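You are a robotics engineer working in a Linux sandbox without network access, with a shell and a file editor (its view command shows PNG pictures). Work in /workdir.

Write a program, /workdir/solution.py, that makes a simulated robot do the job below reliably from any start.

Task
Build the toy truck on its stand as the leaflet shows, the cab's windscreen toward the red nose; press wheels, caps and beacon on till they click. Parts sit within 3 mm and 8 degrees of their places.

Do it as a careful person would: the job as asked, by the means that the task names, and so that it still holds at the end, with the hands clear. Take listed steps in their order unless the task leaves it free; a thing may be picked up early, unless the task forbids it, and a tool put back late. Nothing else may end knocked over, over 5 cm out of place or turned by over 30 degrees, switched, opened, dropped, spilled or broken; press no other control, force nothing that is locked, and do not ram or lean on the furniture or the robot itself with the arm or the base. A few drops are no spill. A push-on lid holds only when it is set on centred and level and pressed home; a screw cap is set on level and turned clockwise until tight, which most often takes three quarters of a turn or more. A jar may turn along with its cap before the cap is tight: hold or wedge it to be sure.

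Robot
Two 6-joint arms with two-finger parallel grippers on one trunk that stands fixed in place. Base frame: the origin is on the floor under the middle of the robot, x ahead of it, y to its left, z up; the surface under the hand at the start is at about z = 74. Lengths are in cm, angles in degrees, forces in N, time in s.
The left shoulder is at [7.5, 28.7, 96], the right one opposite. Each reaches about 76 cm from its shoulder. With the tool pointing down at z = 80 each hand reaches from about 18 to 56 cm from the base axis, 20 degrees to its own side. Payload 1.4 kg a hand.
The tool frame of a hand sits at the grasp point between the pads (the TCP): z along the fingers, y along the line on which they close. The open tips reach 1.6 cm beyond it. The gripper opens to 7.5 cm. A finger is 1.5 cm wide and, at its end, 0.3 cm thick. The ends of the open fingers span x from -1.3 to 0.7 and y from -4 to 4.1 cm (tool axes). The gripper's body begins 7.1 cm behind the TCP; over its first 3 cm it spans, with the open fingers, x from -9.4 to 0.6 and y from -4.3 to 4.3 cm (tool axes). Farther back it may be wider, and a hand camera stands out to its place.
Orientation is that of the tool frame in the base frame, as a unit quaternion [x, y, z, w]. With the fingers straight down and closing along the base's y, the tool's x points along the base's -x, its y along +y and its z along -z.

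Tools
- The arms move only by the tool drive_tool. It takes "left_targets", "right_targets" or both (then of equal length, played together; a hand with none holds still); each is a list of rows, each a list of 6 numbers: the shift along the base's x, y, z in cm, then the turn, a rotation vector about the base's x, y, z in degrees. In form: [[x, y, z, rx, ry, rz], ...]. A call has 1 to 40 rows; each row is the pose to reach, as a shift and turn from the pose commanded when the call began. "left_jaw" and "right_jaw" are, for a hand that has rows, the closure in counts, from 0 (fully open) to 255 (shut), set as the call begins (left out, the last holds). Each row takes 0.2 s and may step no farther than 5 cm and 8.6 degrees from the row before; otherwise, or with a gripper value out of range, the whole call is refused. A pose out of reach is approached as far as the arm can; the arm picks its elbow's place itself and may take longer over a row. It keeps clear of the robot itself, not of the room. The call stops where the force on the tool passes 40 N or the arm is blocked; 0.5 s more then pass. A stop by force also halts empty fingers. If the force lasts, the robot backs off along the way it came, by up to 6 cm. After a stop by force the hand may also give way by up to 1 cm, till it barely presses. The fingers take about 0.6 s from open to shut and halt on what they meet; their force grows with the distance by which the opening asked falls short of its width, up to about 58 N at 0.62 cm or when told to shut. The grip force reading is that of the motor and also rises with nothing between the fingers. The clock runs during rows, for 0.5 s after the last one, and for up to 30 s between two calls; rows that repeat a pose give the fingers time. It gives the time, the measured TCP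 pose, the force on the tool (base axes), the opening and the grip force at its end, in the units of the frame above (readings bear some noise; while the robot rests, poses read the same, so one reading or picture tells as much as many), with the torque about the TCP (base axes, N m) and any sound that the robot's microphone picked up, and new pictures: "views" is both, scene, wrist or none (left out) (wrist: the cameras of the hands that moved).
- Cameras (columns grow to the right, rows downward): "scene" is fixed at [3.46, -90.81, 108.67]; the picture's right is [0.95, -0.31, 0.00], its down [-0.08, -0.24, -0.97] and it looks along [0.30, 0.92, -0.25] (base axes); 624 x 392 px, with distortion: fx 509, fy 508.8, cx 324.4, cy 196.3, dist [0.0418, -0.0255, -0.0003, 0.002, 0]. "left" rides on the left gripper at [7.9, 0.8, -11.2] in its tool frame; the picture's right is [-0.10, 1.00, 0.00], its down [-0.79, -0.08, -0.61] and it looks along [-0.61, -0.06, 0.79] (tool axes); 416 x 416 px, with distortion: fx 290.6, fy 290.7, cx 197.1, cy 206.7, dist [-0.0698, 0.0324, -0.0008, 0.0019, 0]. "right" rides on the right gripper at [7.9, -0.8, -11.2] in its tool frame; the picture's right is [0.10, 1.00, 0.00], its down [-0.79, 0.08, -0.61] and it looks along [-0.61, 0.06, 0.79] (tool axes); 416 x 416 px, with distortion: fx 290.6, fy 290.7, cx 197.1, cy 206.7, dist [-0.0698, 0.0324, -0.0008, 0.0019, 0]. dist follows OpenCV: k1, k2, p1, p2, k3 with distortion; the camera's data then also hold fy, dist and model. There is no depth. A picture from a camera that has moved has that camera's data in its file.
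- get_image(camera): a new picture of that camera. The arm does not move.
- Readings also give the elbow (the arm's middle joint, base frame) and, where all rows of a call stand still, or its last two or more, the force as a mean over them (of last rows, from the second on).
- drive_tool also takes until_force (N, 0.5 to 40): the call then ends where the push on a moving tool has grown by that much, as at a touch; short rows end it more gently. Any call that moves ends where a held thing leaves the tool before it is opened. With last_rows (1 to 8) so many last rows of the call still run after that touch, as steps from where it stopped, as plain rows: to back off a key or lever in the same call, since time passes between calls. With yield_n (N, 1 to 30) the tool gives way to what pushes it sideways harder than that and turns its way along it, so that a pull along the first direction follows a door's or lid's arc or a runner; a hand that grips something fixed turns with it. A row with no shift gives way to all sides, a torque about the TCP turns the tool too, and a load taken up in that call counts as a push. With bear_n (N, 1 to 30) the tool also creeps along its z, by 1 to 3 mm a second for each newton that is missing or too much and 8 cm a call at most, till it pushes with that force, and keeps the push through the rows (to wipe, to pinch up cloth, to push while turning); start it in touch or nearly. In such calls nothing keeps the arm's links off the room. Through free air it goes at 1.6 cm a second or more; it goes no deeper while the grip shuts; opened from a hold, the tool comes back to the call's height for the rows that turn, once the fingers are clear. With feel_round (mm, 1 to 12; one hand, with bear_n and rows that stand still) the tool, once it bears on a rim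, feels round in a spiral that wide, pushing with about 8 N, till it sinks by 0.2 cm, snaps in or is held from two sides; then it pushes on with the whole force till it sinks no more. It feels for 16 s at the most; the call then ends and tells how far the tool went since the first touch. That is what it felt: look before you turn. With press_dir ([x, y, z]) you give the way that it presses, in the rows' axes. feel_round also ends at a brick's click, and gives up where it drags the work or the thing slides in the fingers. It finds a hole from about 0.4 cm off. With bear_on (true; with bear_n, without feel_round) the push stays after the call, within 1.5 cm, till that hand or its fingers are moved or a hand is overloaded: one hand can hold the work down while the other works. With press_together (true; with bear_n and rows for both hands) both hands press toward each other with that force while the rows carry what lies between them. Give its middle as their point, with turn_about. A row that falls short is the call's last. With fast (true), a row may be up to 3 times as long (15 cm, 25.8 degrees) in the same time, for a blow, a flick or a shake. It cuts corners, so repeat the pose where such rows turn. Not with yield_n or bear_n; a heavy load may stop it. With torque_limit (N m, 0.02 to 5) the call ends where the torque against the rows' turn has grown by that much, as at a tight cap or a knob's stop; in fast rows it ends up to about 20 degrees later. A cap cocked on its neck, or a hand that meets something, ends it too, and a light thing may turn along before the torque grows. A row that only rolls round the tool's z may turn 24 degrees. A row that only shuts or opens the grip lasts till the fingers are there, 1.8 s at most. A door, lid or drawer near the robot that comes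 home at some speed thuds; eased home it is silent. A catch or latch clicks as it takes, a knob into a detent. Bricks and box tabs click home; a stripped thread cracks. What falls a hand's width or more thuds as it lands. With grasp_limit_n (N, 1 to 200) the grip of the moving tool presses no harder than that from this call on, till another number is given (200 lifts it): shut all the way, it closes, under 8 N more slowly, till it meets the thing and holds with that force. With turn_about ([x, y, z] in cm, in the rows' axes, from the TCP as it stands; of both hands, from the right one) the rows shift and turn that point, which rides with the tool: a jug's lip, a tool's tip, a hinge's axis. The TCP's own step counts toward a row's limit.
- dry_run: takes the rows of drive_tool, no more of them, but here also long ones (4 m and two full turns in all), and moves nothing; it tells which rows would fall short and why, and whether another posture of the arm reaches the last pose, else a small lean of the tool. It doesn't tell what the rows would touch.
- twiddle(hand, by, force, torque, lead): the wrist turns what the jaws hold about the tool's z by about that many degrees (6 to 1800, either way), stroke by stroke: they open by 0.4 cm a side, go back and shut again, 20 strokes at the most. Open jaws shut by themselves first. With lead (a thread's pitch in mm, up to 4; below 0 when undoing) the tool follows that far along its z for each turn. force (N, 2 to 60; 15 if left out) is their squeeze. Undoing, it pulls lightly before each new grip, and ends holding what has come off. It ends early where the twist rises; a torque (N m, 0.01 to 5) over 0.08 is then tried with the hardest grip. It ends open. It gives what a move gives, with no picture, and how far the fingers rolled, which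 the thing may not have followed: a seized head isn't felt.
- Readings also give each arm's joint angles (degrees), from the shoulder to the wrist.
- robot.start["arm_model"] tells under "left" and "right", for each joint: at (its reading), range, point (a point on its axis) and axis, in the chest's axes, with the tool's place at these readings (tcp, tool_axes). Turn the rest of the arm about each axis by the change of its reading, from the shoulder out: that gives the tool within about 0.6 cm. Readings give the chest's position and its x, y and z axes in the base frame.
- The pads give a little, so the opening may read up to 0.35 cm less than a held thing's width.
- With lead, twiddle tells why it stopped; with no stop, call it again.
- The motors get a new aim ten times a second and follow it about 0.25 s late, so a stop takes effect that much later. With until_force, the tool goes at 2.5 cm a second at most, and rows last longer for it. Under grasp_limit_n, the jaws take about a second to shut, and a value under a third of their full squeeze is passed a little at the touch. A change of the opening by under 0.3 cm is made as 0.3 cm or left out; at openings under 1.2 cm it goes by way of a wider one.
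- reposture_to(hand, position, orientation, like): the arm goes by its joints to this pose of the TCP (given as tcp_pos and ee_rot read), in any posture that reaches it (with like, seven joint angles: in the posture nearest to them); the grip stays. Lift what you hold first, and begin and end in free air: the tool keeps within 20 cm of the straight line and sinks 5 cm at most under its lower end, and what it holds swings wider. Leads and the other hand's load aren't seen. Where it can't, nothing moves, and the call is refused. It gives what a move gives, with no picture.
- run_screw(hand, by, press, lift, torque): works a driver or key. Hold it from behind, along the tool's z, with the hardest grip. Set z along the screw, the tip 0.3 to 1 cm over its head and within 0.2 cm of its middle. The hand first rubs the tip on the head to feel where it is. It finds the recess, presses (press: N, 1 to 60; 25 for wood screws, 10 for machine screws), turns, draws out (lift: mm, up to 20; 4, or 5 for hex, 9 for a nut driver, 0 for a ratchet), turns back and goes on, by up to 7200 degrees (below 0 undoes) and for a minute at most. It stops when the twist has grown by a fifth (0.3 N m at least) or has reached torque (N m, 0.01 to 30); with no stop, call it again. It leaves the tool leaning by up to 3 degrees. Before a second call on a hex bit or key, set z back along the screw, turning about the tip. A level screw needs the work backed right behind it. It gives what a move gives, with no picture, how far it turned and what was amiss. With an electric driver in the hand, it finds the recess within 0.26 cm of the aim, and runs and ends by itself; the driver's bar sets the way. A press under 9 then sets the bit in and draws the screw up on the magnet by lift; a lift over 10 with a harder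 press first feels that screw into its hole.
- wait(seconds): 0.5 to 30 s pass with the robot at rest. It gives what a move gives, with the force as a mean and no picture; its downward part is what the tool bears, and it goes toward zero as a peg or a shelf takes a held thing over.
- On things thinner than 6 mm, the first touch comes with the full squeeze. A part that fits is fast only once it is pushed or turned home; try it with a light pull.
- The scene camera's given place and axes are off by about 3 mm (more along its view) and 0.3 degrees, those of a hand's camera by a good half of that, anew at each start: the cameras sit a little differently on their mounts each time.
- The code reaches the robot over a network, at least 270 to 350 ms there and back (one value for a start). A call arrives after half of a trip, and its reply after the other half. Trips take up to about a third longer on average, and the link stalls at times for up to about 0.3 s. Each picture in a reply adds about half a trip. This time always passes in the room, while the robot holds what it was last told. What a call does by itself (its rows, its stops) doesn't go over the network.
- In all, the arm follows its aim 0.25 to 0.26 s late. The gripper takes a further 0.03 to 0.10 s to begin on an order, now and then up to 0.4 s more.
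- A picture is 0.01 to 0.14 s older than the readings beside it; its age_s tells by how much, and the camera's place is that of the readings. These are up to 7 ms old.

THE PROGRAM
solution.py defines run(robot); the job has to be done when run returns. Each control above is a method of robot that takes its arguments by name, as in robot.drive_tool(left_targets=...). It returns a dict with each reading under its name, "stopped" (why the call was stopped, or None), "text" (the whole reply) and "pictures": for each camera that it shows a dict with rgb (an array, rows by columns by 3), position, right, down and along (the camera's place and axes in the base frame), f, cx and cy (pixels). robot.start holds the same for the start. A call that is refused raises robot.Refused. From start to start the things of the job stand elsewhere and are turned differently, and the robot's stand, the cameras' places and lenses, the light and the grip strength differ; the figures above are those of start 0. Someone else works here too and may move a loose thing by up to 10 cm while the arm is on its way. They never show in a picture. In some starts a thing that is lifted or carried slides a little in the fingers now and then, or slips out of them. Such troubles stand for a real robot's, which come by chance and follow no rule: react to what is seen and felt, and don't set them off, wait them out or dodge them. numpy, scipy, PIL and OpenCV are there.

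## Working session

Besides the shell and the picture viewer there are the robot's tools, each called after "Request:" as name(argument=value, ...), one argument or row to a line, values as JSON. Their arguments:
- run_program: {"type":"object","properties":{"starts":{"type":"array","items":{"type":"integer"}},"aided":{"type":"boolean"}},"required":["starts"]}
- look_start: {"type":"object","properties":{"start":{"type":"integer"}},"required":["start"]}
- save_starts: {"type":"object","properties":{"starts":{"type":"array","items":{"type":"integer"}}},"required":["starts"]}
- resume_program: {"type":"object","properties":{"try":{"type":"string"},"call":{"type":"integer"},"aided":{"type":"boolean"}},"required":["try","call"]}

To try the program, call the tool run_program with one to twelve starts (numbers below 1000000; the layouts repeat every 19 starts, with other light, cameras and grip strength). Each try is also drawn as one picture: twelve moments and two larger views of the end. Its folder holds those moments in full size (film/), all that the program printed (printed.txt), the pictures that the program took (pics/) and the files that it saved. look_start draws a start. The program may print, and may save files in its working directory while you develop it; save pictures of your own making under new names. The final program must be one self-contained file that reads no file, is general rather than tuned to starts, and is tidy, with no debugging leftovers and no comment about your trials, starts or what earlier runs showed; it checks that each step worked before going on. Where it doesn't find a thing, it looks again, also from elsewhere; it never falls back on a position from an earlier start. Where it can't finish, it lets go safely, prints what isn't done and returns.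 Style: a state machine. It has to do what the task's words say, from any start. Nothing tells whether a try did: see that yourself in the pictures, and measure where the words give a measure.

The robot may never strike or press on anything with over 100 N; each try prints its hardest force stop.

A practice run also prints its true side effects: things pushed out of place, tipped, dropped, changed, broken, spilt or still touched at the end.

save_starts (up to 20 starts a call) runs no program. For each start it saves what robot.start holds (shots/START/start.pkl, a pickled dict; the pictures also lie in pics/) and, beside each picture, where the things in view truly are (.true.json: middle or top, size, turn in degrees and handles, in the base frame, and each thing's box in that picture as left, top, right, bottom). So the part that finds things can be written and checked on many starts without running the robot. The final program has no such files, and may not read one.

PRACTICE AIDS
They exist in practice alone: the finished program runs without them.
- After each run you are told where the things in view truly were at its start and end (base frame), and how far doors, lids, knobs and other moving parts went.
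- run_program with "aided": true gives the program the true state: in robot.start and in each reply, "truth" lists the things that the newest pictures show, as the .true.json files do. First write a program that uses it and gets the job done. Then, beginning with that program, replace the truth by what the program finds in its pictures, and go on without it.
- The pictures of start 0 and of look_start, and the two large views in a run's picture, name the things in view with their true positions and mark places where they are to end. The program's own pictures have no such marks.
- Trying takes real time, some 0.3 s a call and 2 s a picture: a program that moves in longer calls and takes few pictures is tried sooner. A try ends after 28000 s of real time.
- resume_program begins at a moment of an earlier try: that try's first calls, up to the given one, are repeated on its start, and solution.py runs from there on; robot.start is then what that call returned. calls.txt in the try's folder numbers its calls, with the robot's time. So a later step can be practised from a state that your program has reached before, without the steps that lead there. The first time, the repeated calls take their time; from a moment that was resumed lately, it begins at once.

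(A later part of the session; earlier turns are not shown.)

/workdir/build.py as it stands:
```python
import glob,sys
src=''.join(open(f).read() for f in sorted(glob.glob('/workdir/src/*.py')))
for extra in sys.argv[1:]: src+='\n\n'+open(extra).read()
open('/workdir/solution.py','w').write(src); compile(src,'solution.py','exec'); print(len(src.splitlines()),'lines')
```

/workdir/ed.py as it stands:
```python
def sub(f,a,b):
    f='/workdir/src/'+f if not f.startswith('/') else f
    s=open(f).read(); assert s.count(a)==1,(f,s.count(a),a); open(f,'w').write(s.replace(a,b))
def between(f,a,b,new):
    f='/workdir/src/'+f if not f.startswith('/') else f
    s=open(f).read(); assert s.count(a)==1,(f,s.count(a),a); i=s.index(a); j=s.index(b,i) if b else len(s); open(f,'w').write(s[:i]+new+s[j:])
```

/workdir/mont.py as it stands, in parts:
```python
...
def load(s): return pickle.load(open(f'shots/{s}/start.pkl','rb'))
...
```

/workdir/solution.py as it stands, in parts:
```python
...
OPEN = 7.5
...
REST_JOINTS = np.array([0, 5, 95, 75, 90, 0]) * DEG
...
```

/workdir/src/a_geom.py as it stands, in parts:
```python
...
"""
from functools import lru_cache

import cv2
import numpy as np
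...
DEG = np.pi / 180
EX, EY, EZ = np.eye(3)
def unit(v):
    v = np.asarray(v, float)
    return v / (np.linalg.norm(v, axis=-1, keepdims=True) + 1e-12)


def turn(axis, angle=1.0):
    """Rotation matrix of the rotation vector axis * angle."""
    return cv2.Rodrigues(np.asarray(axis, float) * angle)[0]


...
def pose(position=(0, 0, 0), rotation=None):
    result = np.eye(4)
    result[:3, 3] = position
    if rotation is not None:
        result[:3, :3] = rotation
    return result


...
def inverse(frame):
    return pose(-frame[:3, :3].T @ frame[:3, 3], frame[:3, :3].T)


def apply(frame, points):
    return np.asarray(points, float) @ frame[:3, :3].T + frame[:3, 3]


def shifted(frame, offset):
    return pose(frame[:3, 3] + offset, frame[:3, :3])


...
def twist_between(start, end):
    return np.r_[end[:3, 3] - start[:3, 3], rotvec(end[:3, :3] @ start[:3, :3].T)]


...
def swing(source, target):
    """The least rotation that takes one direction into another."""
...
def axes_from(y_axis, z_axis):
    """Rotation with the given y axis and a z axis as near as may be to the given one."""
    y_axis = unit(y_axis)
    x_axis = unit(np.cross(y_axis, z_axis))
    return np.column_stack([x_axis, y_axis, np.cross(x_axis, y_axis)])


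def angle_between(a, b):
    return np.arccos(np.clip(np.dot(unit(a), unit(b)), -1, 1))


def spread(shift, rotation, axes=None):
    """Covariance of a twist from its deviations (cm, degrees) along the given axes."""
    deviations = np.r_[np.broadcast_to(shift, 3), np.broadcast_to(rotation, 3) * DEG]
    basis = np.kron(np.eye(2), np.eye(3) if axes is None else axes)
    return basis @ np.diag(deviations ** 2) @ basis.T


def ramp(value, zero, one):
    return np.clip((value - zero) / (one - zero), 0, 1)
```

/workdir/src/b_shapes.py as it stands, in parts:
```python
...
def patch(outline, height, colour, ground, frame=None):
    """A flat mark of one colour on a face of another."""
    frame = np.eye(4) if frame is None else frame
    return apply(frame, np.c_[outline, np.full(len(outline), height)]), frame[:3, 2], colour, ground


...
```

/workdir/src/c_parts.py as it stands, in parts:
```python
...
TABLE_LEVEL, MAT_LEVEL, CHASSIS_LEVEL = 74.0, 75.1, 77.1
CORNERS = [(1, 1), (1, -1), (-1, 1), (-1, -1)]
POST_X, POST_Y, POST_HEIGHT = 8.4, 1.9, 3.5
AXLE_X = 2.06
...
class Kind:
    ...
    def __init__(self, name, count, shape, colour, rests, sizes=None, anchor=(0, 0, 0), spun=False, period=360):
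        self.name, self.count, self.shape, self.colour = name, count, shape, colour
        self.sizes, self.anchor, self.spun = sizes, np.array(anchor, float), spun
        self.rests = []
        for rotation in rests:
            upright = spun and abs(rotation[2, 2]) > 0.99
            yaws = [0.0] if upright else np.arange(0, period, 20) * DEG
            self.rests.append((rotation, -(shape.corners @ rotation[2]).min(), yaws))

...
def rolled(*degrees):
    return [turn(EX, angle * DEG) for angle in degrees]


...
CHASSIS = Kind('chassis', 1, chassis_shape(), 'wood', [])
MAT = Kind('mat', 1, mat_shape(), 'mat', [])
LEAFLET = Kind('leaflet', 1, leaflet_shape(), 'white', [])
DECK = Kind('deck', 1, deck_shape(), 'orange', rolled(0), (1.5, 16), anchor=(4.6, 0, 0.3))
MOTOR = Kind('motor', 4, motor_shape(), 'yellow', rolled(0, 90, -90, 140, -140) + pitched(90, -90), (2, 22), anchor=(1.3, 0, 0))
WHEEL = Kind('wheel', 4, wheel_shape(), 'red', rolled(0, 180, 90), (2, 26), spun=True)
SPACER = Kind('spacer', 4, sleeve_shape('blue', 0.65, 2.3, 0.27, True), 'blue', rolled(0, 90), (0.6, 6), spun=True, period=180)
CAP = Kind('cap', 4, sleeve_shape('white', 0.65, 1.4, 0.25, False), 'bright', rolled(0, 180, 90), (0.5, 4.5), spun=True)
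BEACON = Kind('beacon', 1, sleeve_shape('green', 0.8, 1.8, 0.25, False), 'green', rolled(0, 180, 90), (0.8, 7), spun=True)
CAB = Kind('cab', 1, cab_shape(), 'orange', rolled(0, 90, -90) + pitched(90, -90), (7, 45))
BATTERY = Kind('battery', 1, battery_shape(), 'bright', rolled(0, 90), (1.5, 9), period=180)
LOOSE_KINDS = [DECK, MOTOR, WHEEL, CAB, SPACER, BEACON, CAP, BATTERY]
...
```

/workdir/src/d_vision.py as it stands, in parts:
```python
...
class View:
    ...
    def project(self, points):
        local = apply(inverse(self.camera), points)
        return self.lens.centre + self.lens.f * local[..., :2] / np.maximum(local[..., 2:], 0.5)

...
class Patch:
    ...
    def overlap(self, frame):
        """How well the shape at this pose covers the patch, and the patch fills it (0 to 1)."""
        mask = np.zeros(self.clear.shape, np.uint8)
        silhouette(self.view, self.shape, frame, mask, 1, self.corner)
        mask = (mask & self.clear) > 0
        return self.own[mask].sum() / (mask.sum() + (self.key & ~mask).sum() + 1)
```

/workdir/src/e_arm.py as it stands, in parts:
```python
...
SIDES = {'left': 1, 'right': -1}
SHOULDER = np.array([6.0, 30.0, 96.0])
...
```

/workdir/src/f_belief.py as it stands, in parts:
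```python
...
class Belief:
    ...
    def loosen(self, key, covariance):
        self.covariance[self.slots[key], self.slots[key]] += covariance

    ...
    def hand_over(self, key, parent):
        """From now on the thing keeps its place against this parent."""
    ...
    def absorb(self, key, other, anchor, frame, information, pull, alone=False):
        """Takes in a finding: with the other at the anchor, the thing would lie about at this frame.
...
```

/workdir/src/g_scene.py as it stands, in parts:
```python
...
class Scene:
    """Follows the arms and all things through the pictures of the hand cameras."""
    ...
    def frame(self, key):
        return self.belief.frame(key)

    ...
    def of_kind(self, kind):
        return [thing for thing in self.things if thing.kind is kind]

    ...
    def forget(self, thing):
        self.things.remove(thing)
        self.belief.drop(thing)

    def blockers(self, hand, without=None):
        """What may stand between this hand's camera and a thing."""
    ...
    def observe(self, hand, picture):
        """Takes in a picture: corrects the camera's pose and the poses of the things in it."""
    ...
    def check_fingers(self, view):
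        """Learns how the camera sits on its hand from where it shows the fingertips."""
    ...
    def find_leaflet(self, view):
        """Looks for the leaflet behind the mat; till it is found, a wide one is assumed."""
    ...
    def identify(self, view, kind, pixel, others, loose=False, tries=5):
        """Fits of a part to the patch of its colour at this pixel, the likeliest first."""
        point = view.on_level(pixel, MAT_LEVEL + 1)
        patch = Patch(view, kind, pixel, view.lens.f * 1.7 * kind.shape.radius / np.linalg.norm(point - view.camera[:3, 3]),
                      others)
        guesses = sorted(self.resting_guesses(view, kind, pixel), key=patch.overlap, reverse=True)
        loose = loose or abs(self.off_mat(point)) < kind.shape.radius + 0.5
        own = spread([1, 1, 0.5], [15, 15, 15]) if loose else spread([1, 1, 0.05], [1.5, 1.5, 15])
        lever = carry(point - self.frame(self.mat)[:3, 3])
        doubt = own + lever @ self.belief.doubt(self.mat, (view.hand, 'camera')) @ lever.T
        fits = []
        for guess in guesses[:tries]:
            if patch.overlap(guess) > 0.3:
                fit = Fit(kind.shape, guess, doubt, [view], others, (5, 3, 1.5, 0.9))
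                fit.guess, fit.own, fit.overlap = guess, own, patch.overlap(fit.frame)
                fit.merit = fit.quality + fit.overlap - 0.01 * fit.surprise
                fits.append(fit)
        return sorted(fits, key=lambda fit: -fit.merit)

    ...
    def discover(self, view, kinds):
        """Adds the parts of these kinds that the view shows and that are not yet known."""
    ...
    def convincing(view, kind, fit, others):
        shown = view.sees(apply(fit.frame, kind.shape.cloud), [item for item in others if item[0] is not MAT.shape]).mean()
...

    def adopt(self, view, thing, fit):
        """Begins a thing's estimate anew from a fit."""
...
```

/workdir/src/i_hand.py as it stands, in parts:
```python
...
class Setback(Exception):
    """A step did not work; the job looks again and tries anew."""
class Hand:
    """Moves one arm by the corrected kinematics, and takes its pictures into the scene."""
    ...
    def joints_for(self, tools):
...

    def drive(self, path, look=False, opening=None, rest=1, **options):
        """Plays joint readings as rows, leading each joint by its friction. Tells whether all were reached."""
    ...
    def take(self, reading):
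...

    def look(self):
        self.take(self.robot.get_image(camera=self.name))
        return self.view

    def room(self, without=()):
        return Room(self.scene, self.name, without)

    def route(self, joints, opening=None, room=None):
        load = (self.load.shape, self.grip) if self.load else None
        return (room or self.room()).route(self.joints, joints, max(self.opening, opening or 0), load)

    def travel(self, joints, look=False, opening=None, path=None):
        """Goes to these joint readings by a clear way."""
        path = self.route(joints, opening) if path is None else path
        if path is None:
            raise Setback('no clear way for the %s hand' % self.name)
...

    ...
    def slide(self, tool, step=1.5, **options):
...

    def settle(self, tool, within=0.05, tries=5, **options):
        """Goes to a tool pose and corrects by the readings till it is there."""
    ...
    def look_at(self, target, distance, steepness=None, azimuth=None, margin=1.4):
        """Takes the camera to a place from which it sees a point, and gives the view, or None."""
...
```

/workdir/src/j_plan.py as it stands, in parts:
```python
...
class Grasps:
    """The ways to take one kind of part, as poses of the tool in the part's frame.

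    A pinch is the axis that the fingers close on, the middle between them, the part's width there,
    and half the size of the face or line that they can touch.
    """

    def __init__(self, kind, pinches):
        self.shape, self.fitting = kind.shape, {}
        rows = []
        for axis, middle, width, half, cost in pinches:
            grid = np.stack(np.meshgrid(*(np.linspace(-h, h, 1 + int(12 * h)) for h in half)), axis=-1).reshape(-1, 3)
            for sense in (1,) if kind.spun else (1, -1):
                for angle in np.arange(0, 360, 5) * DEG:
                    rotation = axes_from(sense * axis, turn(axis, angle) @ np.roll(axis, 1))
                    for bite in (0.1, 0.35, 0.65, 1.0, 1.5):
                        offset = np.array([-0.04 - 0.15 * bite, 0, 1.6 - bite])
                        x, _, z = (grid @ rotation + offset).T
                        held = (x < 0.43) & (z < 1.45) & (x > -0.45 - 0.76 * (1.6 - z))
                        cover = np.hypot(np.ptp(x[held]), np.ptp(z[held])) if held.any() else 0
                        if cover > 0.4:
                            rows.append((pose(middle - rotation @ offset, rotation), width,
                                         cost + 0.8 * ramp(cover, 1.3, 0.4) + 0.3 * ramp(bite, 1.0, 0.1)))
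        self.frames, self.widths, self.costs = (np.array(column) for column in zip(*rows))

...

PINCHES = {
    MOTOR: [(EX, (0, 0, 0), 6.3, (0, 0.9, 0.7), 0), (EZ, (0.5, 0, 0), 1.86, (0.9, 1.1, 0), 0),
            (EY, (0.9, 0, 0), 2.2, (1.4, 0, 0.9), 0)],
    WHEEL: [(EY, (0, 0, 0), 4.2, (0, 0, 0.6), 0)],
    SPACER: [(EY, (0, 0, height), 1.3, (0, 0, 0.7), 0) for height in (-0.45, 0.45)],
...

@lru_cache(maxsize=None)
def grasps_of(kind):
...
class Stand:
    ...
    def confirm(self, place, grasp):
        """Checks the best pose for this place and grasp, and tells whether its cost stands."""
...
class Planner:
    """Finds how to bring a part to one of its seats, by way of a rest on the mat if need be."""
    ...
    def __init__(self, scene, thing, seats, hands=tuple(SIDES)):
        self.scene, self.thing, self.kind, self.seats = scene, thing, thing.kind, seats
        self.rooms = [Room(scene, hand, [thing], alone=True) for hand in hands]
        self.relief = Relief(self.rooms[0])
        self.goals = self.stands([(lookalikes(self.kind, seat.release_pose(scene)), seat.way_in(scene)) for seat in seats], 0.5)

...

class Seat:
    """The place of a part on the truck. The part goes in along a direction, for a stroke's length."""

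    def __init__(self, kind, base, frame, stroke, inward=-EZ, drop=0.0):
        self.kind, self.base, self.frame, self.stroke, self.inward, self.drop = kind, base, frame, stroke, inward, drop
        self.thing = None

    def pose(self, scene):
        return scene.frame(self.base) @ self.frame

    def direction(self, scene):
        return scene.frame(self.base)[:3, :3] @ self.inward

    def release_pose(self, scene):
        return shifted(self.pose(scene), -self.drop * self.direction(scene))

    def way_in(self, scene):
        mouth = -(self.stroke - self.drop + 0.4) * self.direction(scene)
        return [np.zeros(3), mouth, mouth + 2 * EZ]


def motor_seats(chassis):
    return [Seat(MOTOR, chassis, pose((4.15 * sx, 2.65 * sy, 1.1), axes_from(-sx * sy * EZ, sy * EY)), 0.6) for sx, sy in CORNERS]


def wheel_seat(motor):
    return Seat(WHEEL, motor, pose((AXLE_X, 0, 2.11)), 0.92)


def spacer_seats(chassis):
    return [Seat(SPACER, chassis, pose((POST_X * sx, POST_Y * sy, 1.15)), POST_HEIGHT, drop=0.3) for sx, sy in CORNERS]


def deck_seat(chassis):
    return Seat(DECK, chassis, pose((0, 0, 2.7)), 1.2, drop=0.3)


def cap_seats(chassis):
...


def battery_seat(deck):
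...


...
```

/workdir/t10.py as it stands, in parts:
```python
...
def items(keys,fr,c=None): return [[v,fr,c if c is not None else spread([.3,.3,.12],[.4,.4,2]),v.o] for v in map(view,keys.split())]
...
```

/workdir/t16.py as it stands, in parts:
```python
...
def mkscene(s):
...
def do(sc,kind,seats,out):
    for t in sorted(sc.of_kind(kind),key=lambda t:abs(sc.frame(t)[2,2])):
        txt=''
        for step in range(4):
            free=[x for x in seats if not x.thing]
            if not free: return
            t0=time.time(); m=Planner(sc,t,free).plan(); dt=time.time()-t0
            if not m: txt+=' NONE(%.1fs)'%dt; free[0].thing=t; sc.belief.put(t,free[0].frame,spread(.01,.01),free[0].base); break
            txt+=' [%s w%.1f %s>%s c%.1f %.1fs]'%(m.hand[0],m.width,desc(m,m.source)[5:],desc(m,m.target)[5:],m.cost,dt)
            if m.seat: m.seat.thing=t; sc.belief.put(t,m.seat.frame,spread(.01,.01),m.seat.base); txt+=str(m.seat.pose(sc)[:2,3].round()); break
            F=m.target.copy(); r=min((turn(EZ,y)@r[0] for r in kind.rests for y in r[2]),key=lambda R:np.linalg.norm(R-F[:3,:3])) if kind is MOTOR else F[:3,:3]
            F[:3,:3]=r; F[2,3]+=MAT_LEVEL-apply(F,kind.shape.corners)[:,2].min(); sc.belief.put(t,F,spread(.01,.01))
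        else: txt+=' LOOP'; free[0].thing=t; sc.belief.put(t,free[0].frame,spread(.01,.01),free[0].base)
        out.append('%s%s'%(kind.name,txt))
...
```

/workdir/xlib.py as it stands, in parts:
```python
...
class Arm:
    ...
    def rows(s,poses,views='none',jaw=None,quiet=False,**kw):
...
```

```bash
cd /workdir; python3 - <<'EOF'
from ed import *
sub('c_parts.py',"self.sizes, self.anchor, self.spun = sizes, np.array(anchor, float), spun","self.sizes, self.anchor, self.spun, self.period = sizes, np.array(anchor, float), spun, period")
EOF
export OMP_NUM_THREADS=1 OPENBLAS_NUM_THREADS=1; python3 t16.py all 0 > v/o0 & python3 t16.py all 9; wait; cat v/o0
```

```text
== start 9 [58.   6.5] time 15 moves 36
motor [l w6.3  +8>-40 c5.9 1.4s] [l w1.9 -15>-15 c2.0 0.1s][55.  2.]
motor [l w6.3 +25>+25 c12.2 0.7s] [l w6.3 +25>+25 c12.1 0.9s] [l w6.3 +25>+25 c12.1 0.9s] [l w6.3 +25>+25 c12.1 1.0s] LOOP
motor [l w6.3 +45>-30 c3.9 0.7s] [l w1.9  +0> +0 c1.0 0.1s][55. 11.]
motor [l w2.2 +30>+30 c12.2 0.3s] [l w2.2 +25>+25 c12.1 0.3s] [l w2.2 +25>+25 c12.1 0.4s] [l w2.2 +25>+25 c12.1 0.5s] LOOP
wheel [l w4.2 -30>+60 c2.3 0.2s][53.  0.]
wheel [l w4.2 -30>+60 c2.3 0.1s][53. 13.]
wheel [l w4.2 +45>-45 c6.0 0.4s] [l w4.2 +25>+29 c2.2 0.1s][63. 13.]
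wheel [l w4.2  +0> +0 c12.5 0.2s] [l w4.2  +0> +0 c12.5 0.2s] [l w4.2  +0> +0 c12.5 0.2s] [l w4.2  +0> +0 c12.5 0.2s] LOOP
spacer [r w1.3 +40>+40 c0.9 0.6s][56. -2.]
spacer [l w1.3 +30>+30 c0.6 0.3s][60. 15.]
spacer [r w1.3 +35>+35 c0.9 0.3s][60. -2.]
spacer [r w1.3 +45>+45 c3.0 2.2s] [l w1.3  -5> -5 c0.0 0.2s][56. 15.]
deck [l w5.6 -30>-30 c1.1 0.2s][58.  6.]
cap [r w1.3 +25>+25 c1.8 0.2s][56. -2.]
cap [l w1.3 +30>+30 c2.1 0.1s][60. 15.]
cap [l w1.3 +30>+30 c2.2 0.1s][56. 15.]
cap [r w1.3 +30>+30 c2.2 0.1s][60. -2.]
battery [r w2.6 +35>+35 c12.8 0.4s] [r w4.6  +0> +0 c11.8 0.5s] [r w4.6  +0> +0 c11.8 0.5s] [r w4.6  +0> +0 c11.8 0.5s] LOOP
cab [r w4.0 +35>+35 c0.7 0.2s][58.  2.]
beacon [l w1.6 +30>+30 c1.2 0.1s][58.  2.]
== start 0 [43.  -3.5] time 18 moves 31
motor [l w6.3 -30>+45 c3.5 1.7s] [l w1.9  -0> -0 c0.7 0.1s][40.  1.]
motor [l w2.2  +0> +0 c11.8 0.9s] [l w6.3 +40>-35 c3.4 1.3s] [l w1.9  +0> +0 c0.7 0.1s][46.  1.]
motor [l w6.3 -15>+60 c5.0 2.4s] [r w1.9  -0> -0 c0.7 0.1s][46. -8.]
motor [l w2.2  +0> +0 c11.7 1.2s] [l w6.3 -30>+45 c3.7 1.1s] [l w1.9 +10>+10 c0.9 0.1s][40. -8.]
wheel [l w4.2 -30>+60 c2.3 0.2s][ 38. -10.]
wheel [l w4.2 -30>+60 c2.3 0.1s][38.  3.]
wheel [l w4.2 +45>-45 c4.3 0.6s] [l w4.2 +10>+10 c0.5 0.1s][48.  3.]
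wheel [l w4.2 +50>-40 c4.3 0.5s] [r w4.2 +10>+10 c0.5 0.1s][ 48. -10.]
spacer [r w1.3  -5> -5 c6.3 1.9s] [r w1.3 -30>+60 c2.7 0.4s][ 45. -12.]
spacer [r w1.3  +0> +0 c0.0 0.5s][ 41. -12.]
spacer [r w1.3 +10>+10 c0.1 0.4s][41.  5.]
spacer [r w1.3 +15>+15 c0.3 0.3s][45.  5.]
deck [r w5.6  -0> -0 c0.1 0.2s][43. -4.]
cap [r w1.3 -27>+15 c15.0 0.4s] [r w1.3 +50>-40 c8.8 1.7s] [r w1.3 -35>+55 c3.9 0.9s][ 45. -12.]
cap [r w1.3  +0> +0 c1.0 0.1s][ 41. -12.]
cap [r w1.3  +0> +0 c1.0 0.1s][41.  5.]
cap [r w1.3  -5> -5 c1.0 0.1s][45.  5.]
battery [r w2.6  +0> +0 c1.5 0.4s][43.  0.]
cab [r w4.0  -0> -0 c0.0 0.2s][43. -8.]
beacon [r w1.6  +0> +0 c0.4 0.1s][43. -8.]
```

```bash
cd /workdir; cat > t17.py <<'EOF'
from t16 import *
sc=mkscene(9); c=sc.chassis; Z=spread(.01,.01)
def put(kind,seats):
    for t,x in zip(sc.of_kind(kind),seats): sc.belief.put(t,x.frame,Z,x.base); x.thing=t
def show(t,seats):
    P=Planner(sc,t,seats)
    for g in P.goals:
        for pl in range(len(seats)):
            b=g.best[pl]; n=np.isfinite(b).sum(); ok=[]
            for j in np.argsort(b)[:min(n,60)]:
                g.confirm(pl,j)
            b=g.best[pl]; j=b.argmin(); T=g.frame(pl,j)@g.grasps.frames[j]
            print(t,g.room.hand,seats[pl].pose(sc)[:2,3],n,np.isfinite(b).sum(),'best %.2f w%.1f'%(b[j],g.grasps.widths[j]),T[:3,2])
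ms=motor_seats(c); show(sc.of_kind(MOTOR)[0],ms); put(MOTOR,ms); ws=[wheel_seat(x.thing) for x in ms]; show(sc.of_kind(WHEEL)[0],ws); put(WHEEL,ws); put(SPACER,spacer_seats(c)); d=deck_seat(c); put(DECK,[d]); put(CAP,cap_seats(c))
show(sc.of_kind(BATTERY)[0],[battery_seat(d.thing)])
EOF
python3 t17.py
```

```text
motor left [60.65  2.35] 4 0 best inf w6.3 [ 0.  0. -1.]
motor left [55.35  2.35] 17 6 best 1.88 w1.9 [ 0.    -0.259 -0.966]
motor left [60.65 10.65] 6 0 best inf w6.3 [0. 0. 1.]
motor left [55.35 10.65] 29 11 best 0.89 w1.9 [-0.  0. -1.]
motor right [60.65  2.35] 3 0 best inf w6.3 [ 0.  0. -1.]
motor right [55.35  2.35] 12 1 best 1.98 w6.3 [ 0.574  0.    -0.819]
motor right [60.65 10.65] 0 0 best inf w6.3 [0. 0. 1.]
motor right [55.35 10.65] 2 0 best inf w6.3 [ 0.  0. -1.]
wheel left [62.76  0.29] 0 0 best inf w4.2 [1. 0. 0.]
wheel left [53.24  0.29] 24 22 best 0.51 w4.2 [ 0.5    0.    -0.866]
wheel left [62.76 12.71] 6 3 best 1.80 w4.2 [ 0.423 -0.235 -0.875]
wheel left [53.24 12.71] 28 27 best 0.51 w4.2 [ 0.5   -0.    -0.866]
wheel right [62.76  0.29] 1 0 best inf w4.2 [1. 0. 0.]
wheel right [53.24  0.29] 27 26 best 0.51 w4.2 [ 0.5    0.    -0.866]
wheel right [62.76 12.71] 0 0 best inf w4.2 [1. 0. 0.]
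wheel right [53.24 12.71] 21 18 best 0.64 w4.2 [ 0.766  0.    -0.643]
battery left [58.  10.1] 0 0 best inf w4.6 [1. 0. 0.]
battery right [58.  10.1] 0 0 best inf w4.6 [1. 0. 0.]
```

```bash
cd /workdir; python3 - <<'EOF'
from ed import *
sub('j_plan.py',"for bite in (0.1, 0.35, 0.65, 1.0, 1.5):","for bite in (-0.2, 0.1, 0.35, 0.65, 1.0, 1.5):")
sub('j_plan.py',"WHEEL: [(EY, (0, 0, 0), 4.2, (0, 0, 0.6), 0)],","WHEEL: [(EY, (0, 0, height), 4.2, (0, 0, 0.6), 0) for height in (0, 0.35)],")
sub('j_plan.py',"""    A pinch is the axis that the fingers close on, the middle between them, the part's width there,
    and half the size of the face or line that they can touch.""","""    A pinch is the axis that the fingers close on, the part's width along it, the middle and half size
    of the face or line that the fingers can touch, the spots on it to aim at, and a cost.""")
between('j_plan.py',"        for axis, middle, width, half, cost in pinches:","        self.frames, self.widths",'''        for axis, width, middle, half, aims, cost in pinches:
            grid = np.stack(np.meshgrid(*(np.linspace(-h, h, 1 + int(12 * h)) for h in half)), axis=-1).reshape(-1, 3)
            for sense, angle in product((1,) if kind.spun else (1, -1), np.arange(0, 360, 5) * DEG):
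                rotation = axes_from(sense * axis, turn(axis, angle) @ np.roll(axis, 1))
                for aim, bite in product(aims, (-0.2, 0.1, 0.35, 0.65, 1.0, 1.5)):
                    offset = np.array([-0.04 - 0.15 * bite, 0, 1.6 - bite]) - aim @ rotation
                    x, _, z = (grid @ rotation + offset).T
                    held = (x < 0.43) & (z < 1.45) & (x > -0.45 - 0.76 * (1.6 - z))
                    cover = np.hypot(np.ptp(x[held]), np.ptp(z[held])) if held.any() else 0
                    if cover > 0.4 and (bite > 0.3 or not kind.spun or abs(rotation[2, 2]) > 0.5):
                        rows.append((pose(middle - rotation @ offset, rotation), width,
                                     cost + 0.8 * ramp(cover, 1.3, 0.4) + 0.3 * ramp(bite, 1.0, -0.2)))
''')
between('j_plan.py',"PINCHES = {","@lru_cache(maxsize=None)",'''MIDDLE = np.zeros(3)
PINCHES = {
    MOTOR: [(EX, 6.3, MIDDLE, (0, 0.9, 0.7), [MIDDLE], 0), (EZ, 1.86, 0.5 * EX, (0.9, 1.1, 0), [MIDDLE], 0),
            (EY, 2.2, 0.9 * EX, (1.4, 0, 0.9), [MIDDLE], 0)],
    WHEEL: [(EY, 4.2, MIDDLE, (0, 0, 0.6), [MIDDLE, 0.35 * EZ], 0)],
    SPACER: [(EY, 1.3, MIDDLE, (0, 0, 1.15), [0.45 * EZ, -0.45 * EZ], 0)],
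    CAP: [(EY, 1.3, MIDDLE, (0, 0, 0.7), [MIDDLE], 0)],
    BEACON: [(EY, 1.6, MIDDLE, (0, 0, 0.9), [MIDDLE], 0)],
    DECK: [(EY, 5.6, np.array([along, 0, -0.2]), (2, 0, 0.2), [MIDDLE], 0.15 * abs(along)) for along in (0, -4, 4)],
    BATTERY: [(EX, 4.6, MIDDLE, (0, 1.3, 0.8), [0.2 * EZ], 0), (EY, 2.6, MIDDLE, (2, 0, 0.8), [0.2 * EZ], 0)],
    CAB: [(EX, 4.0, MIDDLE, (0, 2, 1.8), [0.3 * EZ], 0), (EY, 4.6, MIDDLE, (1.8, 0, 1.8), [0.3 * EZ], 0)],
}


''')
sub('a_geom.py',"from functools import lru_cache\n","from functools import lru_cache\nfrom itertools import product\n")
sub('/workdir/t16.py',"        for step in range(4):","        for step in range(3):")
EOF
export OMP_NUM_THREADS=1 OPENBLAS_NUM_THREADS=1; python3 t16.py bad 1 2 3 4 5 6 7 8 9 > v/o0 & python3 t16.py bad 10 11 12 13 14 15 16 17 18 > v/o1; wait; cat v/o0 v/o1 | grep -v '^$' | cut -c1-170
```

```text
== start 1 [ 48.  -13.5] time 11 moves 25
== start 2 [38.  -8.5] time 9 moves 26
== start 3 [38.   1.5] time 11 moves 27
== start 4 [43.  -8.5] time 10 moves 24
cap NONE(0.5s)
== start 5 [53.   1.5] time 9 moves 27
motor [l w6.3 +20>+20 c11.9 0.6s] [l w2.2 +15>+15 c11.8 0.7s] [l w6.3  -5> -5 c11.7 0.8s] LOOP
== start 6 [53.   6.5] time 11 moves 27
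== start 7 [38.   1.5] time 13 moves 29
== start 8 [48.  -3.5] time 7 moves 24
== start 9 [58.   6.5] time 14 moves 29
motor [l w6.3 +15>+15 c11.8 1.3s] [l w2.2 +10>+10 c11.8 1.2s] [l w6.3  -5> -5 c11.7 1.3s] LOOP
motor [l w2.2 +30>+30 c12.2 0.4s] [l w2.2 +25>+25 c12.0 0.4s] [l w2.2 +25>+25 c12.0 0.4s] LOOP
== start 10 [43.  -8.5] time 11 moves 24
cap NONE(0.2s)
== start 11 [53.   6.5] time 14 moves 28
motor [l w6.3 +15>+15 c11.8 0.7s] [l w2.2 +10>+10 c11.8 1.0s] [l w6.3 +45>-30 c3.2 0.8s] LOOP
== start 12 [48.  -3.5] time 8 moves 25
== start 13 [48.   6.5] time 9 moves 25
== start 14 [48.  -8.5] time 13 moves 26
== start 15 [48.  -8.5] time 14 moves 28
== start 16 [53.   1.5] time 11 moves 27
== start 17 [53.  -3.5] time 11 moves 27
motor [l w6.3 +20>+20 c11.9 0.6s] [l w6.3  +0> +0 c11.7 0.8s] [l w6.3  +0> +0 c11.7 0.8s] LOOP
== start 18 [43.  -8.5] time 11 moves 26
```

```bash
cd /workdir; python3 - <<'EOF'
from ed import *
between('j_plan.py',"class Seat:",None,'''class Seat:
    """The place of a part on the thing in another seat. The part goes in along -z of its base, for a stroke's length.

    It may be let go when it is still a little short of home.
    """

    def __init__(self, scene, kind, base, frame, stroke, short=0.0):
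        self.scene, self.kind, self.base, self.frame, self.stroke, self.short = scene, kind, base, frame, stroke, short
        self.thing = None

    @property
    def inward(self):
        return -self.scene.frame(self.base.thing)[:3, 2]

    def pose(self, short=0.0):
        return shifted(self.scene.frame(self.base.thing) @ self.frame, -short * self.inward)

    def way_in(self):
        mouth = -(self.stroke - self.short + 0.4) * self.inward
        return [np.zeros(3), mouth, mouth + 2 * EZ]


def leaflet_steps(scene):
    """The seats on the truck, step by step as the leaflet has them."""
    stand = Seat(scene, CHASSIS, None, None, 0)
    stand.thing = scene.chassis
    motors = [Seat(scene, MOTOR, stand, pose((4.15 * sx, 2.65 * sy, 1.1), axes_from(-sx * sy * EZ, sy * EY)), 0.6)
              for sx, sy in CORNERS]
    wheels = [Seat(scene, WHEEL, motor, pose((AXLE_X, 0, 2.11)), 0.92) for motor in motors]
    spacers = [Seat(scene, SPACER, stand, pose((POST_X * sx, POST_Y * sy, 1.15)), POST_HEIGHT, 0.3) for sx, sy in CORNERS]
    deck = Seat(scene, DECK, stand, pose((0, 0, 2.7)), 1.2, 0.3)
    caps = [Seat(scene, CAP, stand, pose((POST_X * sx, POST_Y * sy, 3.4)), 0.8) for sx, sy in CORNERS]
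    battery = Seat(scene, BATTERY, deck, pose((-3.6, 0, 0.8)), 0.5)
    cab = Seat(scene, CAB, deck, pose((4.6, 0, 1.8)), 0.5)
    beacon = Seat(scene, BEACON, cab, pose((0, 0, 2.7)), 0.75)
    return [motors, wheels, spacers, [deck], caps, [battery], [cab], [beacon]]
''')
sub('j_plan.py',"seat.release_pose(scene)), seat.way_in(scene))","seat.pose(seat.short)), seat.way_in())")
sub('g_scene.py',"""        self.things.remove(thing)
""","""        for other in self.things:
            if self.belief.parents[other] is thing:
                self.belief.hand_over(other, None)
        self.things.remove(thing)
""")
open('src/g_scene.py','a').write('''
    def review(self, view, thing):
        """Weighs the tracked pose of a loose part against fresh fits. Tells whether it stood."""
        kind, tracked = thing.kind, view.fits.get(thing)
        others, pixel = self.blockers(view.hand, thing), view.project(apply(self.frame(thing), kind.anchor))
        fits = self.identify(view, kind, pixel, others) + self.identify(view, kind, pixel, others, loose=True, tries=2)
        fresh = max(fits, key=lambda fit: fit.merit - 0.06 * fit.loose, default=None)
        if tracked and tracked.taken and (not fresh or tracked.quality + fresh.patch.overlap(tracked.frame) > fresh.merit - 0.07):
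            return True
        if fresh and self.convincing(view, kind, fresh, others):
            self.adopt(view, thing, fresh)
        return False

    def grasp(self, hand, thing, axis):
        """The fingers have shut on a part: that centres it and turns this axis of it across them."""
        self.belief.hand_over(thing, hand)
        held = self.belief.values[thing]
        axis = unit(held[1, :3] * [1, 1, 0]) if thing.kind.spun else axis
        held = pose(held[:3, 3] * [1, 0, 1], swing(held[:3, :3] @ axis, EY) @ held[:3, :3])
        self.belief.values[thing] = held
        self.belief.loosen(thing, spread([0.06, 1, 0.04], [20, 2, 20]))
        self.belief.absorb(thing, hand, np.eye(4), held, np.diag([0, 0.02 ** -2, 0, (0.5 * DEG) ** -2, 0, (0.5 * DEG) ** -2]),
                           np.zeros(6), alone=True)
''')
sub('g_scene.py',"fit.guess, fit.own, fit.overlap = guess, own, patch.overlap(fit.frame)","fit.guess, fit.own, fit.loose, fit.patch, fit.overlap = guess, own, loose, patch, patch.overlap(fit.frame)")
sub('i_hand.py','''    def look(self):
        self.take(self.robot.get_image(camera=self.name))
        return self.view
''','''    def look(self):
        self.view = self.scene.observe(self.name, self.robot.get_image(camera=self.name)['pictures'][self.name])
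        return self.view

    def sees(self, thing):
        """Whether the last picture showed the thing where it is believed to be."""
        return thing in self.view.fits and self.view.fits[thing].taken

    def jaws(self, opening, look=False):
        self.drive([self.joints], look, opening, rest=2)

    def park(self):
        if np.abs(self.joints - REST_JOINTS).max() > 3 * DEG:
            self.travel(REST_JOINTS)
''')
sub('c_parts.py',"'red', rolled(0, 180, 90)","'red', rolled(0, 90)")
sub('c_parts.py',"'bright', rolled(0, 180, 90)","'bright', rolled(0, 90)")
sub('c_parts.py',"'green', rolled(0, 180, 90)","'green', rolled(0, 90)")
EOF
cat > src/k_job.py <<'EOF'

# ---------------------------------------------------------------- the job

class Job:
    """A state machine: each state is a method that gives the next one."""

    SURVEY = [(13, -15), (15, 3), (31, 6), (29, -14), (44, -13), (44, 5)]

    def __init__(self, robot):
        self.scene = Scene(robot.start)
        self.hands = {name: Hand(robot, self.scene, name) for name in SIDES}
        self.steps = []
        self.seats = self.thing = self.move = self.hand = None
        for hand in self.hands.values():
            hand.take(robot.start)
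            self.scene.check_fingers(hand.view)

    def run(self, state):
        while state:
            state = state()

    def use(self, name):
        """Makes one hand the working one and parks the other."""
        self.hand = self.hands[name]
        for hand in self.hands.values():
            if hand is not self.hand:
                hand.park()
        return self.hand

    def nearer(self, point):
        """The hand to look at a point with: the working one, unless the point is far on the other side."""
        side = self.hand.side * (1 if self.hand.side * point[1] > -8 else -1)
        return self.use('left' if side > 0 else 'right')

    def glance(self, point, distance, steepness, azimuth, kinds=LOOSE_KINDS):
        view = self.hand.look_at(point, distance, steepness * DEG, azimuth * DEG)
        if view:
            self.scene.check_fingers(view)
            if not self.scene.leaflet:
                self.scene.find_leaflet(view)
            self.scene.discover(view, kinds)
        return view

    def find_chassis(self):
        for name, point in (('right', (45, -3)), ('left', (50, 3)), ('right', (38, -10)), ('left', (40, 8))):
            view = self.use(name).look_at(np.r_[point, CHASSIS_LEVEL], 36, 68 * DEG, 0)
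            if view and self.scene.find_chassis(view):
                self.steps = leaflet_steps(self.scene)
                return self.survey
        return None

    def survey(self):
        """Each hand looks at the chassis from several sides, which calibrates it, and then over its half of the table."""
        scene = self.scene
        for name in ('right', 'left'):
            side = self.use(name).side
            for distance, steepness, azimuth in ((28, 68, -20), (22, 50, -60), (22, 45, 10), (20, 70, -90)):
                self.glance(scene.frame(scene.chassis)[:3, 3], distance, steepness, side * azimuth, [])
            self.glance(apply(scene.frame(scene.chassis), (0, -14, 0)), 26, 75, 0)
            for along, across in self.SURVEY:
                self.glance(apply(scene.frame(scene.mat), (-side * along, across, 0)), 27, 72, 0)
        for deck in scene.of_kind(DECK):
            scene.deck_rests = inverse(scene.frame(scene.chassis)) @ scene.frame(deck)
        return self.choose

    def choose(self):
        self.seats = next(filter(None, ([seat for seat in step if not seat.thing] for step in self.steps)), None)
        if not self.seats:
            return None
        loose = [thing for thing in self.scene.of_kind(self.seats[0].kind) if not thing.fitted]
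        if not loose:
            print('none left', self.seats[0].kind)
            return None
        self.thing = max(loose, key=lambda thing: thing.quality + 0.1 * min(thing.sightings, 3))
        return self.study

    def study(self):
        """Looks closely at the part till two pictures agree on it."""
        scene, thing = self.scene, self.thing
        point = scene.frame(thing)[:3, 3]
        hand = self.nearer(point)
        outward = np.arctan2(point[1] - hand.side * SHOULDER[1], point[0] - SHOULDER[0]) / DEG
        for azimuth in (-40, 40, -90, 90):
            view = self.glance(scene.frame(thing)[:3, 3], 20, 62, outward + azimuth)
            if thing not in scene.things:
                return self.choose
            if view and scene.review(view, thing):
                thing.sure = True
                return self.plan
        scene.forget(thing)
        return self.choose

    def plan(self):
        self.move = Planner(self.scene, self.thing, self.seats).plan()
        if not self.move:
            raise Setback('no way to take the %s' % self.thing)
        return self.pick

    def pick(self):
        scene, thing, move = self.scene, self.thing, self.move
        grasp = inverse(scene.frame(thing)) @ move.source @ move.grasp
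        hand = self.use(move.hand)
        hand.travel(hand.joints_for(shifted(scene.frame(thing) @ grasp, 3.5 * EZ)), look=True, opening=move.opening)
        if not hand.sees(thing):
            raise Setback('the %s is not where it was' % thing)
        hand.slide(shifted(scene.frame(thing) @ grasp, 1.2 * EZ), look=True, rest=2)
        hand.settle(scene.frame(thing) @ grasp, within=0.08, tries=3)
        hand.jaws(0)
        if not -0.45 < hand.opening - move.width < 0.2:
            raise Setback('the fingers missed the %s' % thing)
        scene.grasp(hand.name, thing, grasp[:3, 1])
        hand.load = thing
        hand.look()
        hand.slide(shifted(hand.tool, 3.5 * EZ))
        return self.bring if move.seat else self.put_down

    def aim(self, frame):
        """The tool's pose at which the held part has this pose; a round one may spin to suit the planned grasp."""
        grip = self.hand.grip
        if self.thing.kind.spun:
            planned = inverse(self.move.grasp)
            grip = pose(grip[:3, 3], swing(planned[:3, 2], grip[:3, 2]) @ planned[:3, :3])
        return frame @ inverse(grip)

    def let_go(self, parent, doubt):
        hand = self.hand
        self.scene.belief.hand_over(self.thing, parent)
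        self.scene.belief.loosen(self.thing, doubt)
        hand.load = None
        hand.jaws(min(self.move.width + 0.6, OPEN))
        hand.slide(shifted(hand.tool, 3.5 * EZ), look=True)

    def put_down(self):
        hand, target = self.hand, self.move.target
        hand.travel(hand.joints_for(self.aim(shifted(target, 1.5 * EZ))), look=True)
        hand.settle(self.aim(target), within=0.08, tries=3)
        self.let_go(None, spread(0.2, 10))
        if self.thing in self.scene.things and self.scene.review(hand.view, self.thing):
            return self.plan
        return self.study

    def bring(self):
        """Carries the part to the mouth of its seat and lines it up by sight."""
        hand, seat = self.hand, self.move.seat
        self.spin = inverse(seat.pose(seat.short)) @ self.move.target
        hand.travel(hand.joints_for(self.aim(shifted(seat.pose(seat.stroke + 0.4) @ self.spin, 2 * EZ))), look=True)
        hand.slide(self.aim(seat.pose(seat.stroke + 0.4) @ self.spin), look=True, rest=2)
        for _ in range(3):
            hand.settle(self.aim(seat.pose(seat.stroke + 0.25) @ self.spin), within=0.04)
            hand.look()
            error = twist_between(hand.tool, self.aim(seat.pose(seat.stroke + 0.25) @ self.spin))
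            if np.linalg.norm(np.cross(error[:3], seat.inward)) < 0.05:
                break
        return self.insert
EOF
cat > rec.py <<'EOF'
import pickle, time, traceback, os, sys, types, re
np.set_printoptions(precision=2,suppress=True,linewidth=220)
cv2.setNumThreads(1)
START=int(re.findall(r'start(\d+)',os.getcwd())[0]) if 'start' in os.getcwd() else -1
class Rec:
    def __init__(s,robot):
        s.robot=robot; s.start=robot.start; s.Refused=robot.Refused; s.log=[]; s.t0=time.time(); s.inside=0; s.n=0; s.keep('start',{},robot.start)
    def keep(s,n,kw,r):
        r=dict(r); r['pictures']={k:dict(p,rgb=cv2.imencode('.png',p['rgb'],[cv2.IMWRITE_PNG_COMPRESSION,1])[1]) for k,p in r.get('pictures',{}).items() if k!='scene'}
        s.last=r
        with open('log.pkl','ab') as f: pickle.dump((n,kw,r),f)
    def __getattr__(s,name):
        if name.startswith('__'): raise AttributeError(name)
        def call(**kw):
            t=time.time(); r=getattr(s.robot,name)(**kw); s.inside+=time.time()-t; s.n+=1; s.keep(name,kw,r)
            note('  #%d %s stop=%s'%(s.n,name,r.get('stopped'))) if r.get('stopped') else None
            return r
        return call
KINDS={k.name:k for k in [CHASSIS,MAT,LEAFLET]+LOOSE_KINDS}
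class Pk(pickle.Pickler):
    def persistent_id(s,o):
        if isinstance(o,Kind): return ('kind',o.name)
        if isinstance(o,Shape):
            for k in KINDS.values():
                if k.shape is o: return ('shape',k.name)
        if isinstance(o,Rec): return ('robot',0)
        if isinstance(o,(View,Patch,Edges)): return ('none',0)
        if isinstance(o,type) and globals().get(o.__name__) is o and o.__module__==Job.__module__: return ('class',o.__name__)
        if isinstance(o,dict) and 'pictures' in o: return ('dict',{k:v for k,v in o.items() if k!='pictures'})
class Up(pickle.Unpickler):
    def persistent_load(s,p):
        return {'kind':lambda:KINDS[p[1]],'shape':lambda:KINDS[p[1]].shape,'robot':lambda:s.robot,'none':lambda:None,'class':lambda:globals()[p[1]],'dict':lambda:p[1]}[p[0]]()
def note(*a):
    with open('notes.txt','a') as f: print(*a,file=f)
def checkpoint(job,robot,state):
    os.makedirs('ck',exist_ok=True)
    for l in job.scene.lenses.values(): l.__dict__.setdefault('x',0)
    maps={h:(l.__dict__.pop('maps'),l.__dict__.pop('inside')) for h,l in job.scene.lenses.items()}
    with open('ck/%d.pkl'%robot.n,'wb') as f: Pk(f).dump((job,state))
    for h,l in job.scene.lenses.items(): l.maps,l.inside=maps[h]
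    if not os.path.exists('ck/maps.pkl'): pickle.dump(maps,open('ck/maps.pkl','wb'))
def restore(folder,n,robot):
    u=Up(open('%s/ck/%d.pkl'%(folder,n),'rb')); u.robot=robot; job,state=u.load(); maps=pickle.load(open(folder+'/ck/maps.pkl','rb'))
    for h,l in job.scene.lenses.items(): l.maps,l.inside=maps[h]
    if robot: robot.n=n
    return job,state
def brief(v): return ' '.join('%s:%.2f/%d/%.0f%s'%(str(k)[:3],x.quality,x.support,x.surprise,'' if x.taken else '!') for k,x in v.fits.items() if x.expected>8)
ROBOT=[None]
_observe=Scene.observe
def _obs(self,hand,picture):
    v=_observe(self,hand,picture); n=ROBOT[0].n; note('  #%d %s %s'%(n,hand[0],brief(v)))
    with open('seen.pkl','ab') as f: pickle.dump((n,hand,v.camera,self.lenses[hand].casts[-15:],self.frame(hand),self.openings[hand],[(t.kind.name,self.frame(t),t in v.fits and v.fits[t].taken) for t in self.things]),f)
    return v
Scene.observe=_obs
def wrap(name):
    f=getattr(Job,name)
    def g(self):
        checkpoint(self,ROBOT[0],name); note('%s @%d %s %s'%(name,ROBOT[0].n,self.thing,self.hand))
        r=f(self)
        if name=='plan' and self.move and r==self.pick:
            m=self.move; note('  move',m.hand,'w',m.width,'cost %.1f'%m.cost,'z',(m.source@m.grasp)[:3,2],(m.target@m.grasp)[:3,2],'from',m.source[:3,3],'to',m.target[:3,3],'seat' if m.seat else 'rest')
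        return r
    g.__name__=name; setattr(Job,name,g)
def start_job(robot,states,resume=None):
    r=Rec(robot); ROBOT[0]=r
    for s in states: wrap(s)
    try:
        if resume: job,state=restore('/workdir/runs/'+resume[0],resume[1],r); state=resume[2] if len(resume)>2 else state
        else: job,state=Job(r),'find_chassis'
        job.run(getattr(job,state))
    except Exception: print(traceback.format_exc()[-900:]); note(traceback.format_exc())
    print('calls',r.n,'real %.0f in calls %.0f cpu %.0f'%(time.time()-r.t0,r.inside,time.process_time()))
EOF
cat > e2.py <<'EOF'
def offs(job):
    seat=job.move.seat; F=job.scene.frame(job.thing); S=seat.pose()@job.spin; B=job.scene.frame(seat.base.thing)[:3,:3]
    tw=twist_between(S,F)
    ang=angle_between(F[:3,2],S[:3,2])/DEG if job.thing.kind.spun else B.T@tw[3:]/DEG
    r=job.hand.reading; h=job.hand.name
    return 'off %s ang %s F %s w %.2f snd %s'%(B.T@tw[:3],np.round(ang,1),B.T@np.array(r[h+'_ft_force']),r[h+'_grip_width'],[v for k,v in r.items() if 'sound' in k or 'heard' in k])
def insert(self):
    hand,seat=self.hand,self.move.seat
    note('  at mouth',offs(self))
    depths=np.arange(seat.stroke,seat.short-0.25,-0.3 if seat.stroke<2 else -0.6)
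    if seat.kind in (WHEEL,CAP,BEACON): depths=np.r_[depths,-0.5,-0.8,-1.1,-1.4]
    top=self.aim(seat.pose(seat.stroke+0.25)@self.spin); d=seat.inward; prev=seat.stroke+0.25
    for depth in depths:
        v=d*(prev-depth); prev=depth
        hand.take(hand.robot.drive_tool(**{hand.name+'_targets':[list(v/2)+[0,0,0]]+[list(v)+[0,0,0]]*2,'views':'wrist' if seat.kind is WHEEL else 'none'}))
        note('  cmd %.2f'%depth,offs(self))
        if 'click' in hand.reading['text']: note(hand.reading['text']); prev=depth; break
    back=(seat.pose()[:3,3]-self.scene.frame(self.thing)[:3,3])@d-prev
    if back>0.1: hand.take(hand.robot.drive_tool(**{hand.name+'_targets':[list(-d*back)+[0,0,0]]*2,'views':'none'}))
    hand.look(); note('  end',offs(self))
    seat.thing=self.thing; self.thing.fitted=True
    self.let_go(seat.base.thing,spread(0.1,3)); note('  free',offs(self))
    return self.choose
Job.insert=insert
def run(robot): start_job(robot,['survey','choose','study','plan','pick','put_down','bring','insert'])
EOF
python3 build.py rec.py e2.py
```

```text
2114 lines
```

Request:
run_program(
  starts=[0,12],
)

```text
start 0: the program ran to its end; ended at 132 s after 47 calls; force stops 0; side effects: truck motor2 is still touched; picture: runs/007_start0/film.png
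truly, at the start (base frame, cm): drive motor middle [36.8, 27.0, 76.7], turned -163.0 degrees; drive motor middle [45.0, 12.2, 76.7], turned 100.0 degrees; drive motor middle [55.2, 33.3, 75.6], turned 73.0 degrees; drive motor middle [50.2, 14.5, 76.7], turned -85.0 degrees; spacer middle [21.6, -25.3, 74.6], turned 93.0 degrees; spacer middle [23.7, -21.1, 76.2], turned 123.0 degrees; spacer middle [41.7, -39.2, 75.1], turned 164.0 degrees; spacer middle [42.7, -28.6, 76.2], turned -95.0 degrees; truck deck middle [29.0, -3.5, 76.6], turned -91.0 degrees; truck cab middle [48.2, -35.5, 77.3], turned 166.0 degrees; battery pack middle [31.9, -18.9, 75.9], turned 12.0 degrees; bottle cap wheel middle [26.7, 21.5, 75.9], turned -105.0 degrees; bottle cap wheel middle [24.2, 11.0, 75.9], turned 102.0 degrees; bottle cap wheel middle [36.5, 34.7, 74.8], turned -60.0 degrees; bottle cap wheel middle [35.8, 16.0, 75.9], turned -90.0 degrees; post cap middle [55.7, -9.7, 74.9], turned 34.0 degrees
truly, at the end (base frame, cm): drive motor middle [36.8, 27.0, 76.7], turned -163.0 degrees; drive motor middle [48.6, 25.2, 79.8], turned 179.0 degrees; drive motor middle [55.2, 33.3, 75.6], turned 73.0 degrees; drive motor middle [50.2, 14.5, 76.7], turned -85.0 degrees; spacer middle [21.6, -25.3, 74.6], turned 93.0 degrees; spacer middle [23.7, -21.1, 76.2], turned 123.0 degrees; spacer middle [41.7, -39.2, 75.1], turned 164.0 degrees; spacer middle [42.7, -28.6, 76.2], turned -95.0 degrees; truck deck middle [29.0, -3.5, 76.6], turned -91.0 degrees; truck cab middle [48.2, -35.5, 77.3], turned 166.0 degrees; battery pack middle [31.9, -18.9, 75.9], turned 12.0 degrees; bottle cap wheel middle [26.7, 21.5, 75.9], turned -105.0 degrees; bottle cap wheel middle [24.2, 11.0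, 75.9], turned 102.0 degrees; bottle cap wheel middle [36.5, 34.7, 74.8], turned -60.0 degrees; bottle cap wheel middle [35.8, 16.0, 75.9], turned -90.0 degrees; post cap middle [55.7, -9.7, 74.9], turned 34.0 degrees
 in travel
    path = self.route(joints, opening) if path is None else path
           ~~~~~~~~~~^^^^^^^^^^^^^^^^^
  File "solution.py", line 1515, in route
    return (room or self.room()).route(self.joints, joints, max(self.opening, opening or 0), load)
           ~~~~~~~~~~~~~~~~~~~~~~~~~~~^^^^^^^^^^^^^^^^^^^^^^^^^^^^^^^^^^^^^^^^^^^^^^^^^^^^^^^^^^^^
  File "solution.py", line 1391, in route
    if all(leg(a, b) for a, b in zip(stops, stops[1:])):
       ~~~^^^^^^^^^^^^^^^^^^^^^^^^^^^^^^^^^^^^^^^^^^^^^
  File "solution.py", line 1391, in <genexpr>
    if all(leg(a, b) for a, b in zip(stops, stops[1:])):
           ~~~^^^^^^
  File "solution.py", line 1356, in leg
    path = between(self.side, a, b, 1.5, 5 * DEG)
  File "solution.py", line 1425, in between
    count = int(np.ceil(8 * max(shifts.max() / shift, angles.max() / angle, 1e-6)))
ValueError: cannot convert float NaN to integer

calls 47 real 117 in calls 94 cpu 23

start 12: the program ran to its end; ended at 309 s after 153 calls; force stops 0; side effects: none; picture: runs/007_start12/film.png
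truly, at the start (base frame, cm): drive motor middle [60.3, 25.2, 75.6], turned 100.0 degrees; drive motor middle [31.7, 31.7, 75.6], turned -3.0 degrees; drive motor middle [50.0, 24.1, 76.7], turned -164.0 degrees; drive motor middle [55.8, 13.2, 76.7], turned 40.0 degrees; spacer middle [30.3, 8.2, 76.2], turned 134.0 degrees; spacer middle [54.8, -33.3, 76.2], turned 133.0 degrees; spacer middle [29.4, -42.4, 75.1], turned 133.0 degrees; spacer middle [41.5, -38.3, 75.1], turned 106.0 degrees; truck deck middle [34.0, -3.5, 76.6], turned -91.0 degrees; truck cab middle [50.3, -25.8, 77.3], turned 158.0 degrees; battery pack middle [54.7, -19.0, 75.9], turned 132.0 degrees; bottle cap wheel middle [32.9, 23.2, 75.9], turned -52.0 degrees; bottle cap wheel middle [29.2, 14.7, 75.9], turned -31.0 degrees; bottle cap wheel middle [49.9, 33.3, 74.8], turned 168.0 degrees; bottle cap wheel middle [40.7, 13.1, 75.9], turned -179.0 degrees; post cap middle [41.1, -19.1, 75.8], turned 28.0 degrees
truly, at the end (base frame, cm): drive motor middle [51.3, -7.7, 78.2], turned 90.0 degrees; drive motor middle [44.7, 0.4, 78.4], turned -89.0 degrees; drive motor middle [44.7, -7.9, 78.4], turned 89.0 degrees; drive motor middle [55.8, 13.2, 76.7], turned 40.0 degrees; spacer middle [30.3, 8.2, 76.2], turned 134.0 degrees; spacer middle [54.8, -33.3, 76.2], turned 133.0 degrees; spacer middle [29.4, -42.4, 75.1], turned 133.0 degrees; spacer middle [41.5, -38.3, 75.1], turned 106.0 degrees; truck deck middle [34.0, -3.5, 76.6], turned -91.0 degrees; truck cab middle [50.3, -25.8, 77.3], turned 158.0 degrees; battery pack middle [54.7, -19.0, 75.9], turned 132.0 degrees; bottle cap wheel middle [32.9, 23.2, 75.9], turned -52.0 degrees; bottle cap wheel middle [29.2, 14.7, 75.9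], turned -31.0 degrees; bottle cap wheel middle [40.7, 13.1, 75.9], turned -179.0 degrees; post cap middle [41.1, -19.1, 75.8], turned 28.0 degrees; post cap middle [27.8, -20.5, 74.7], turned 82.0 degrees
none left motor
calls 153 real 285 in calls 254 cpu 31
```

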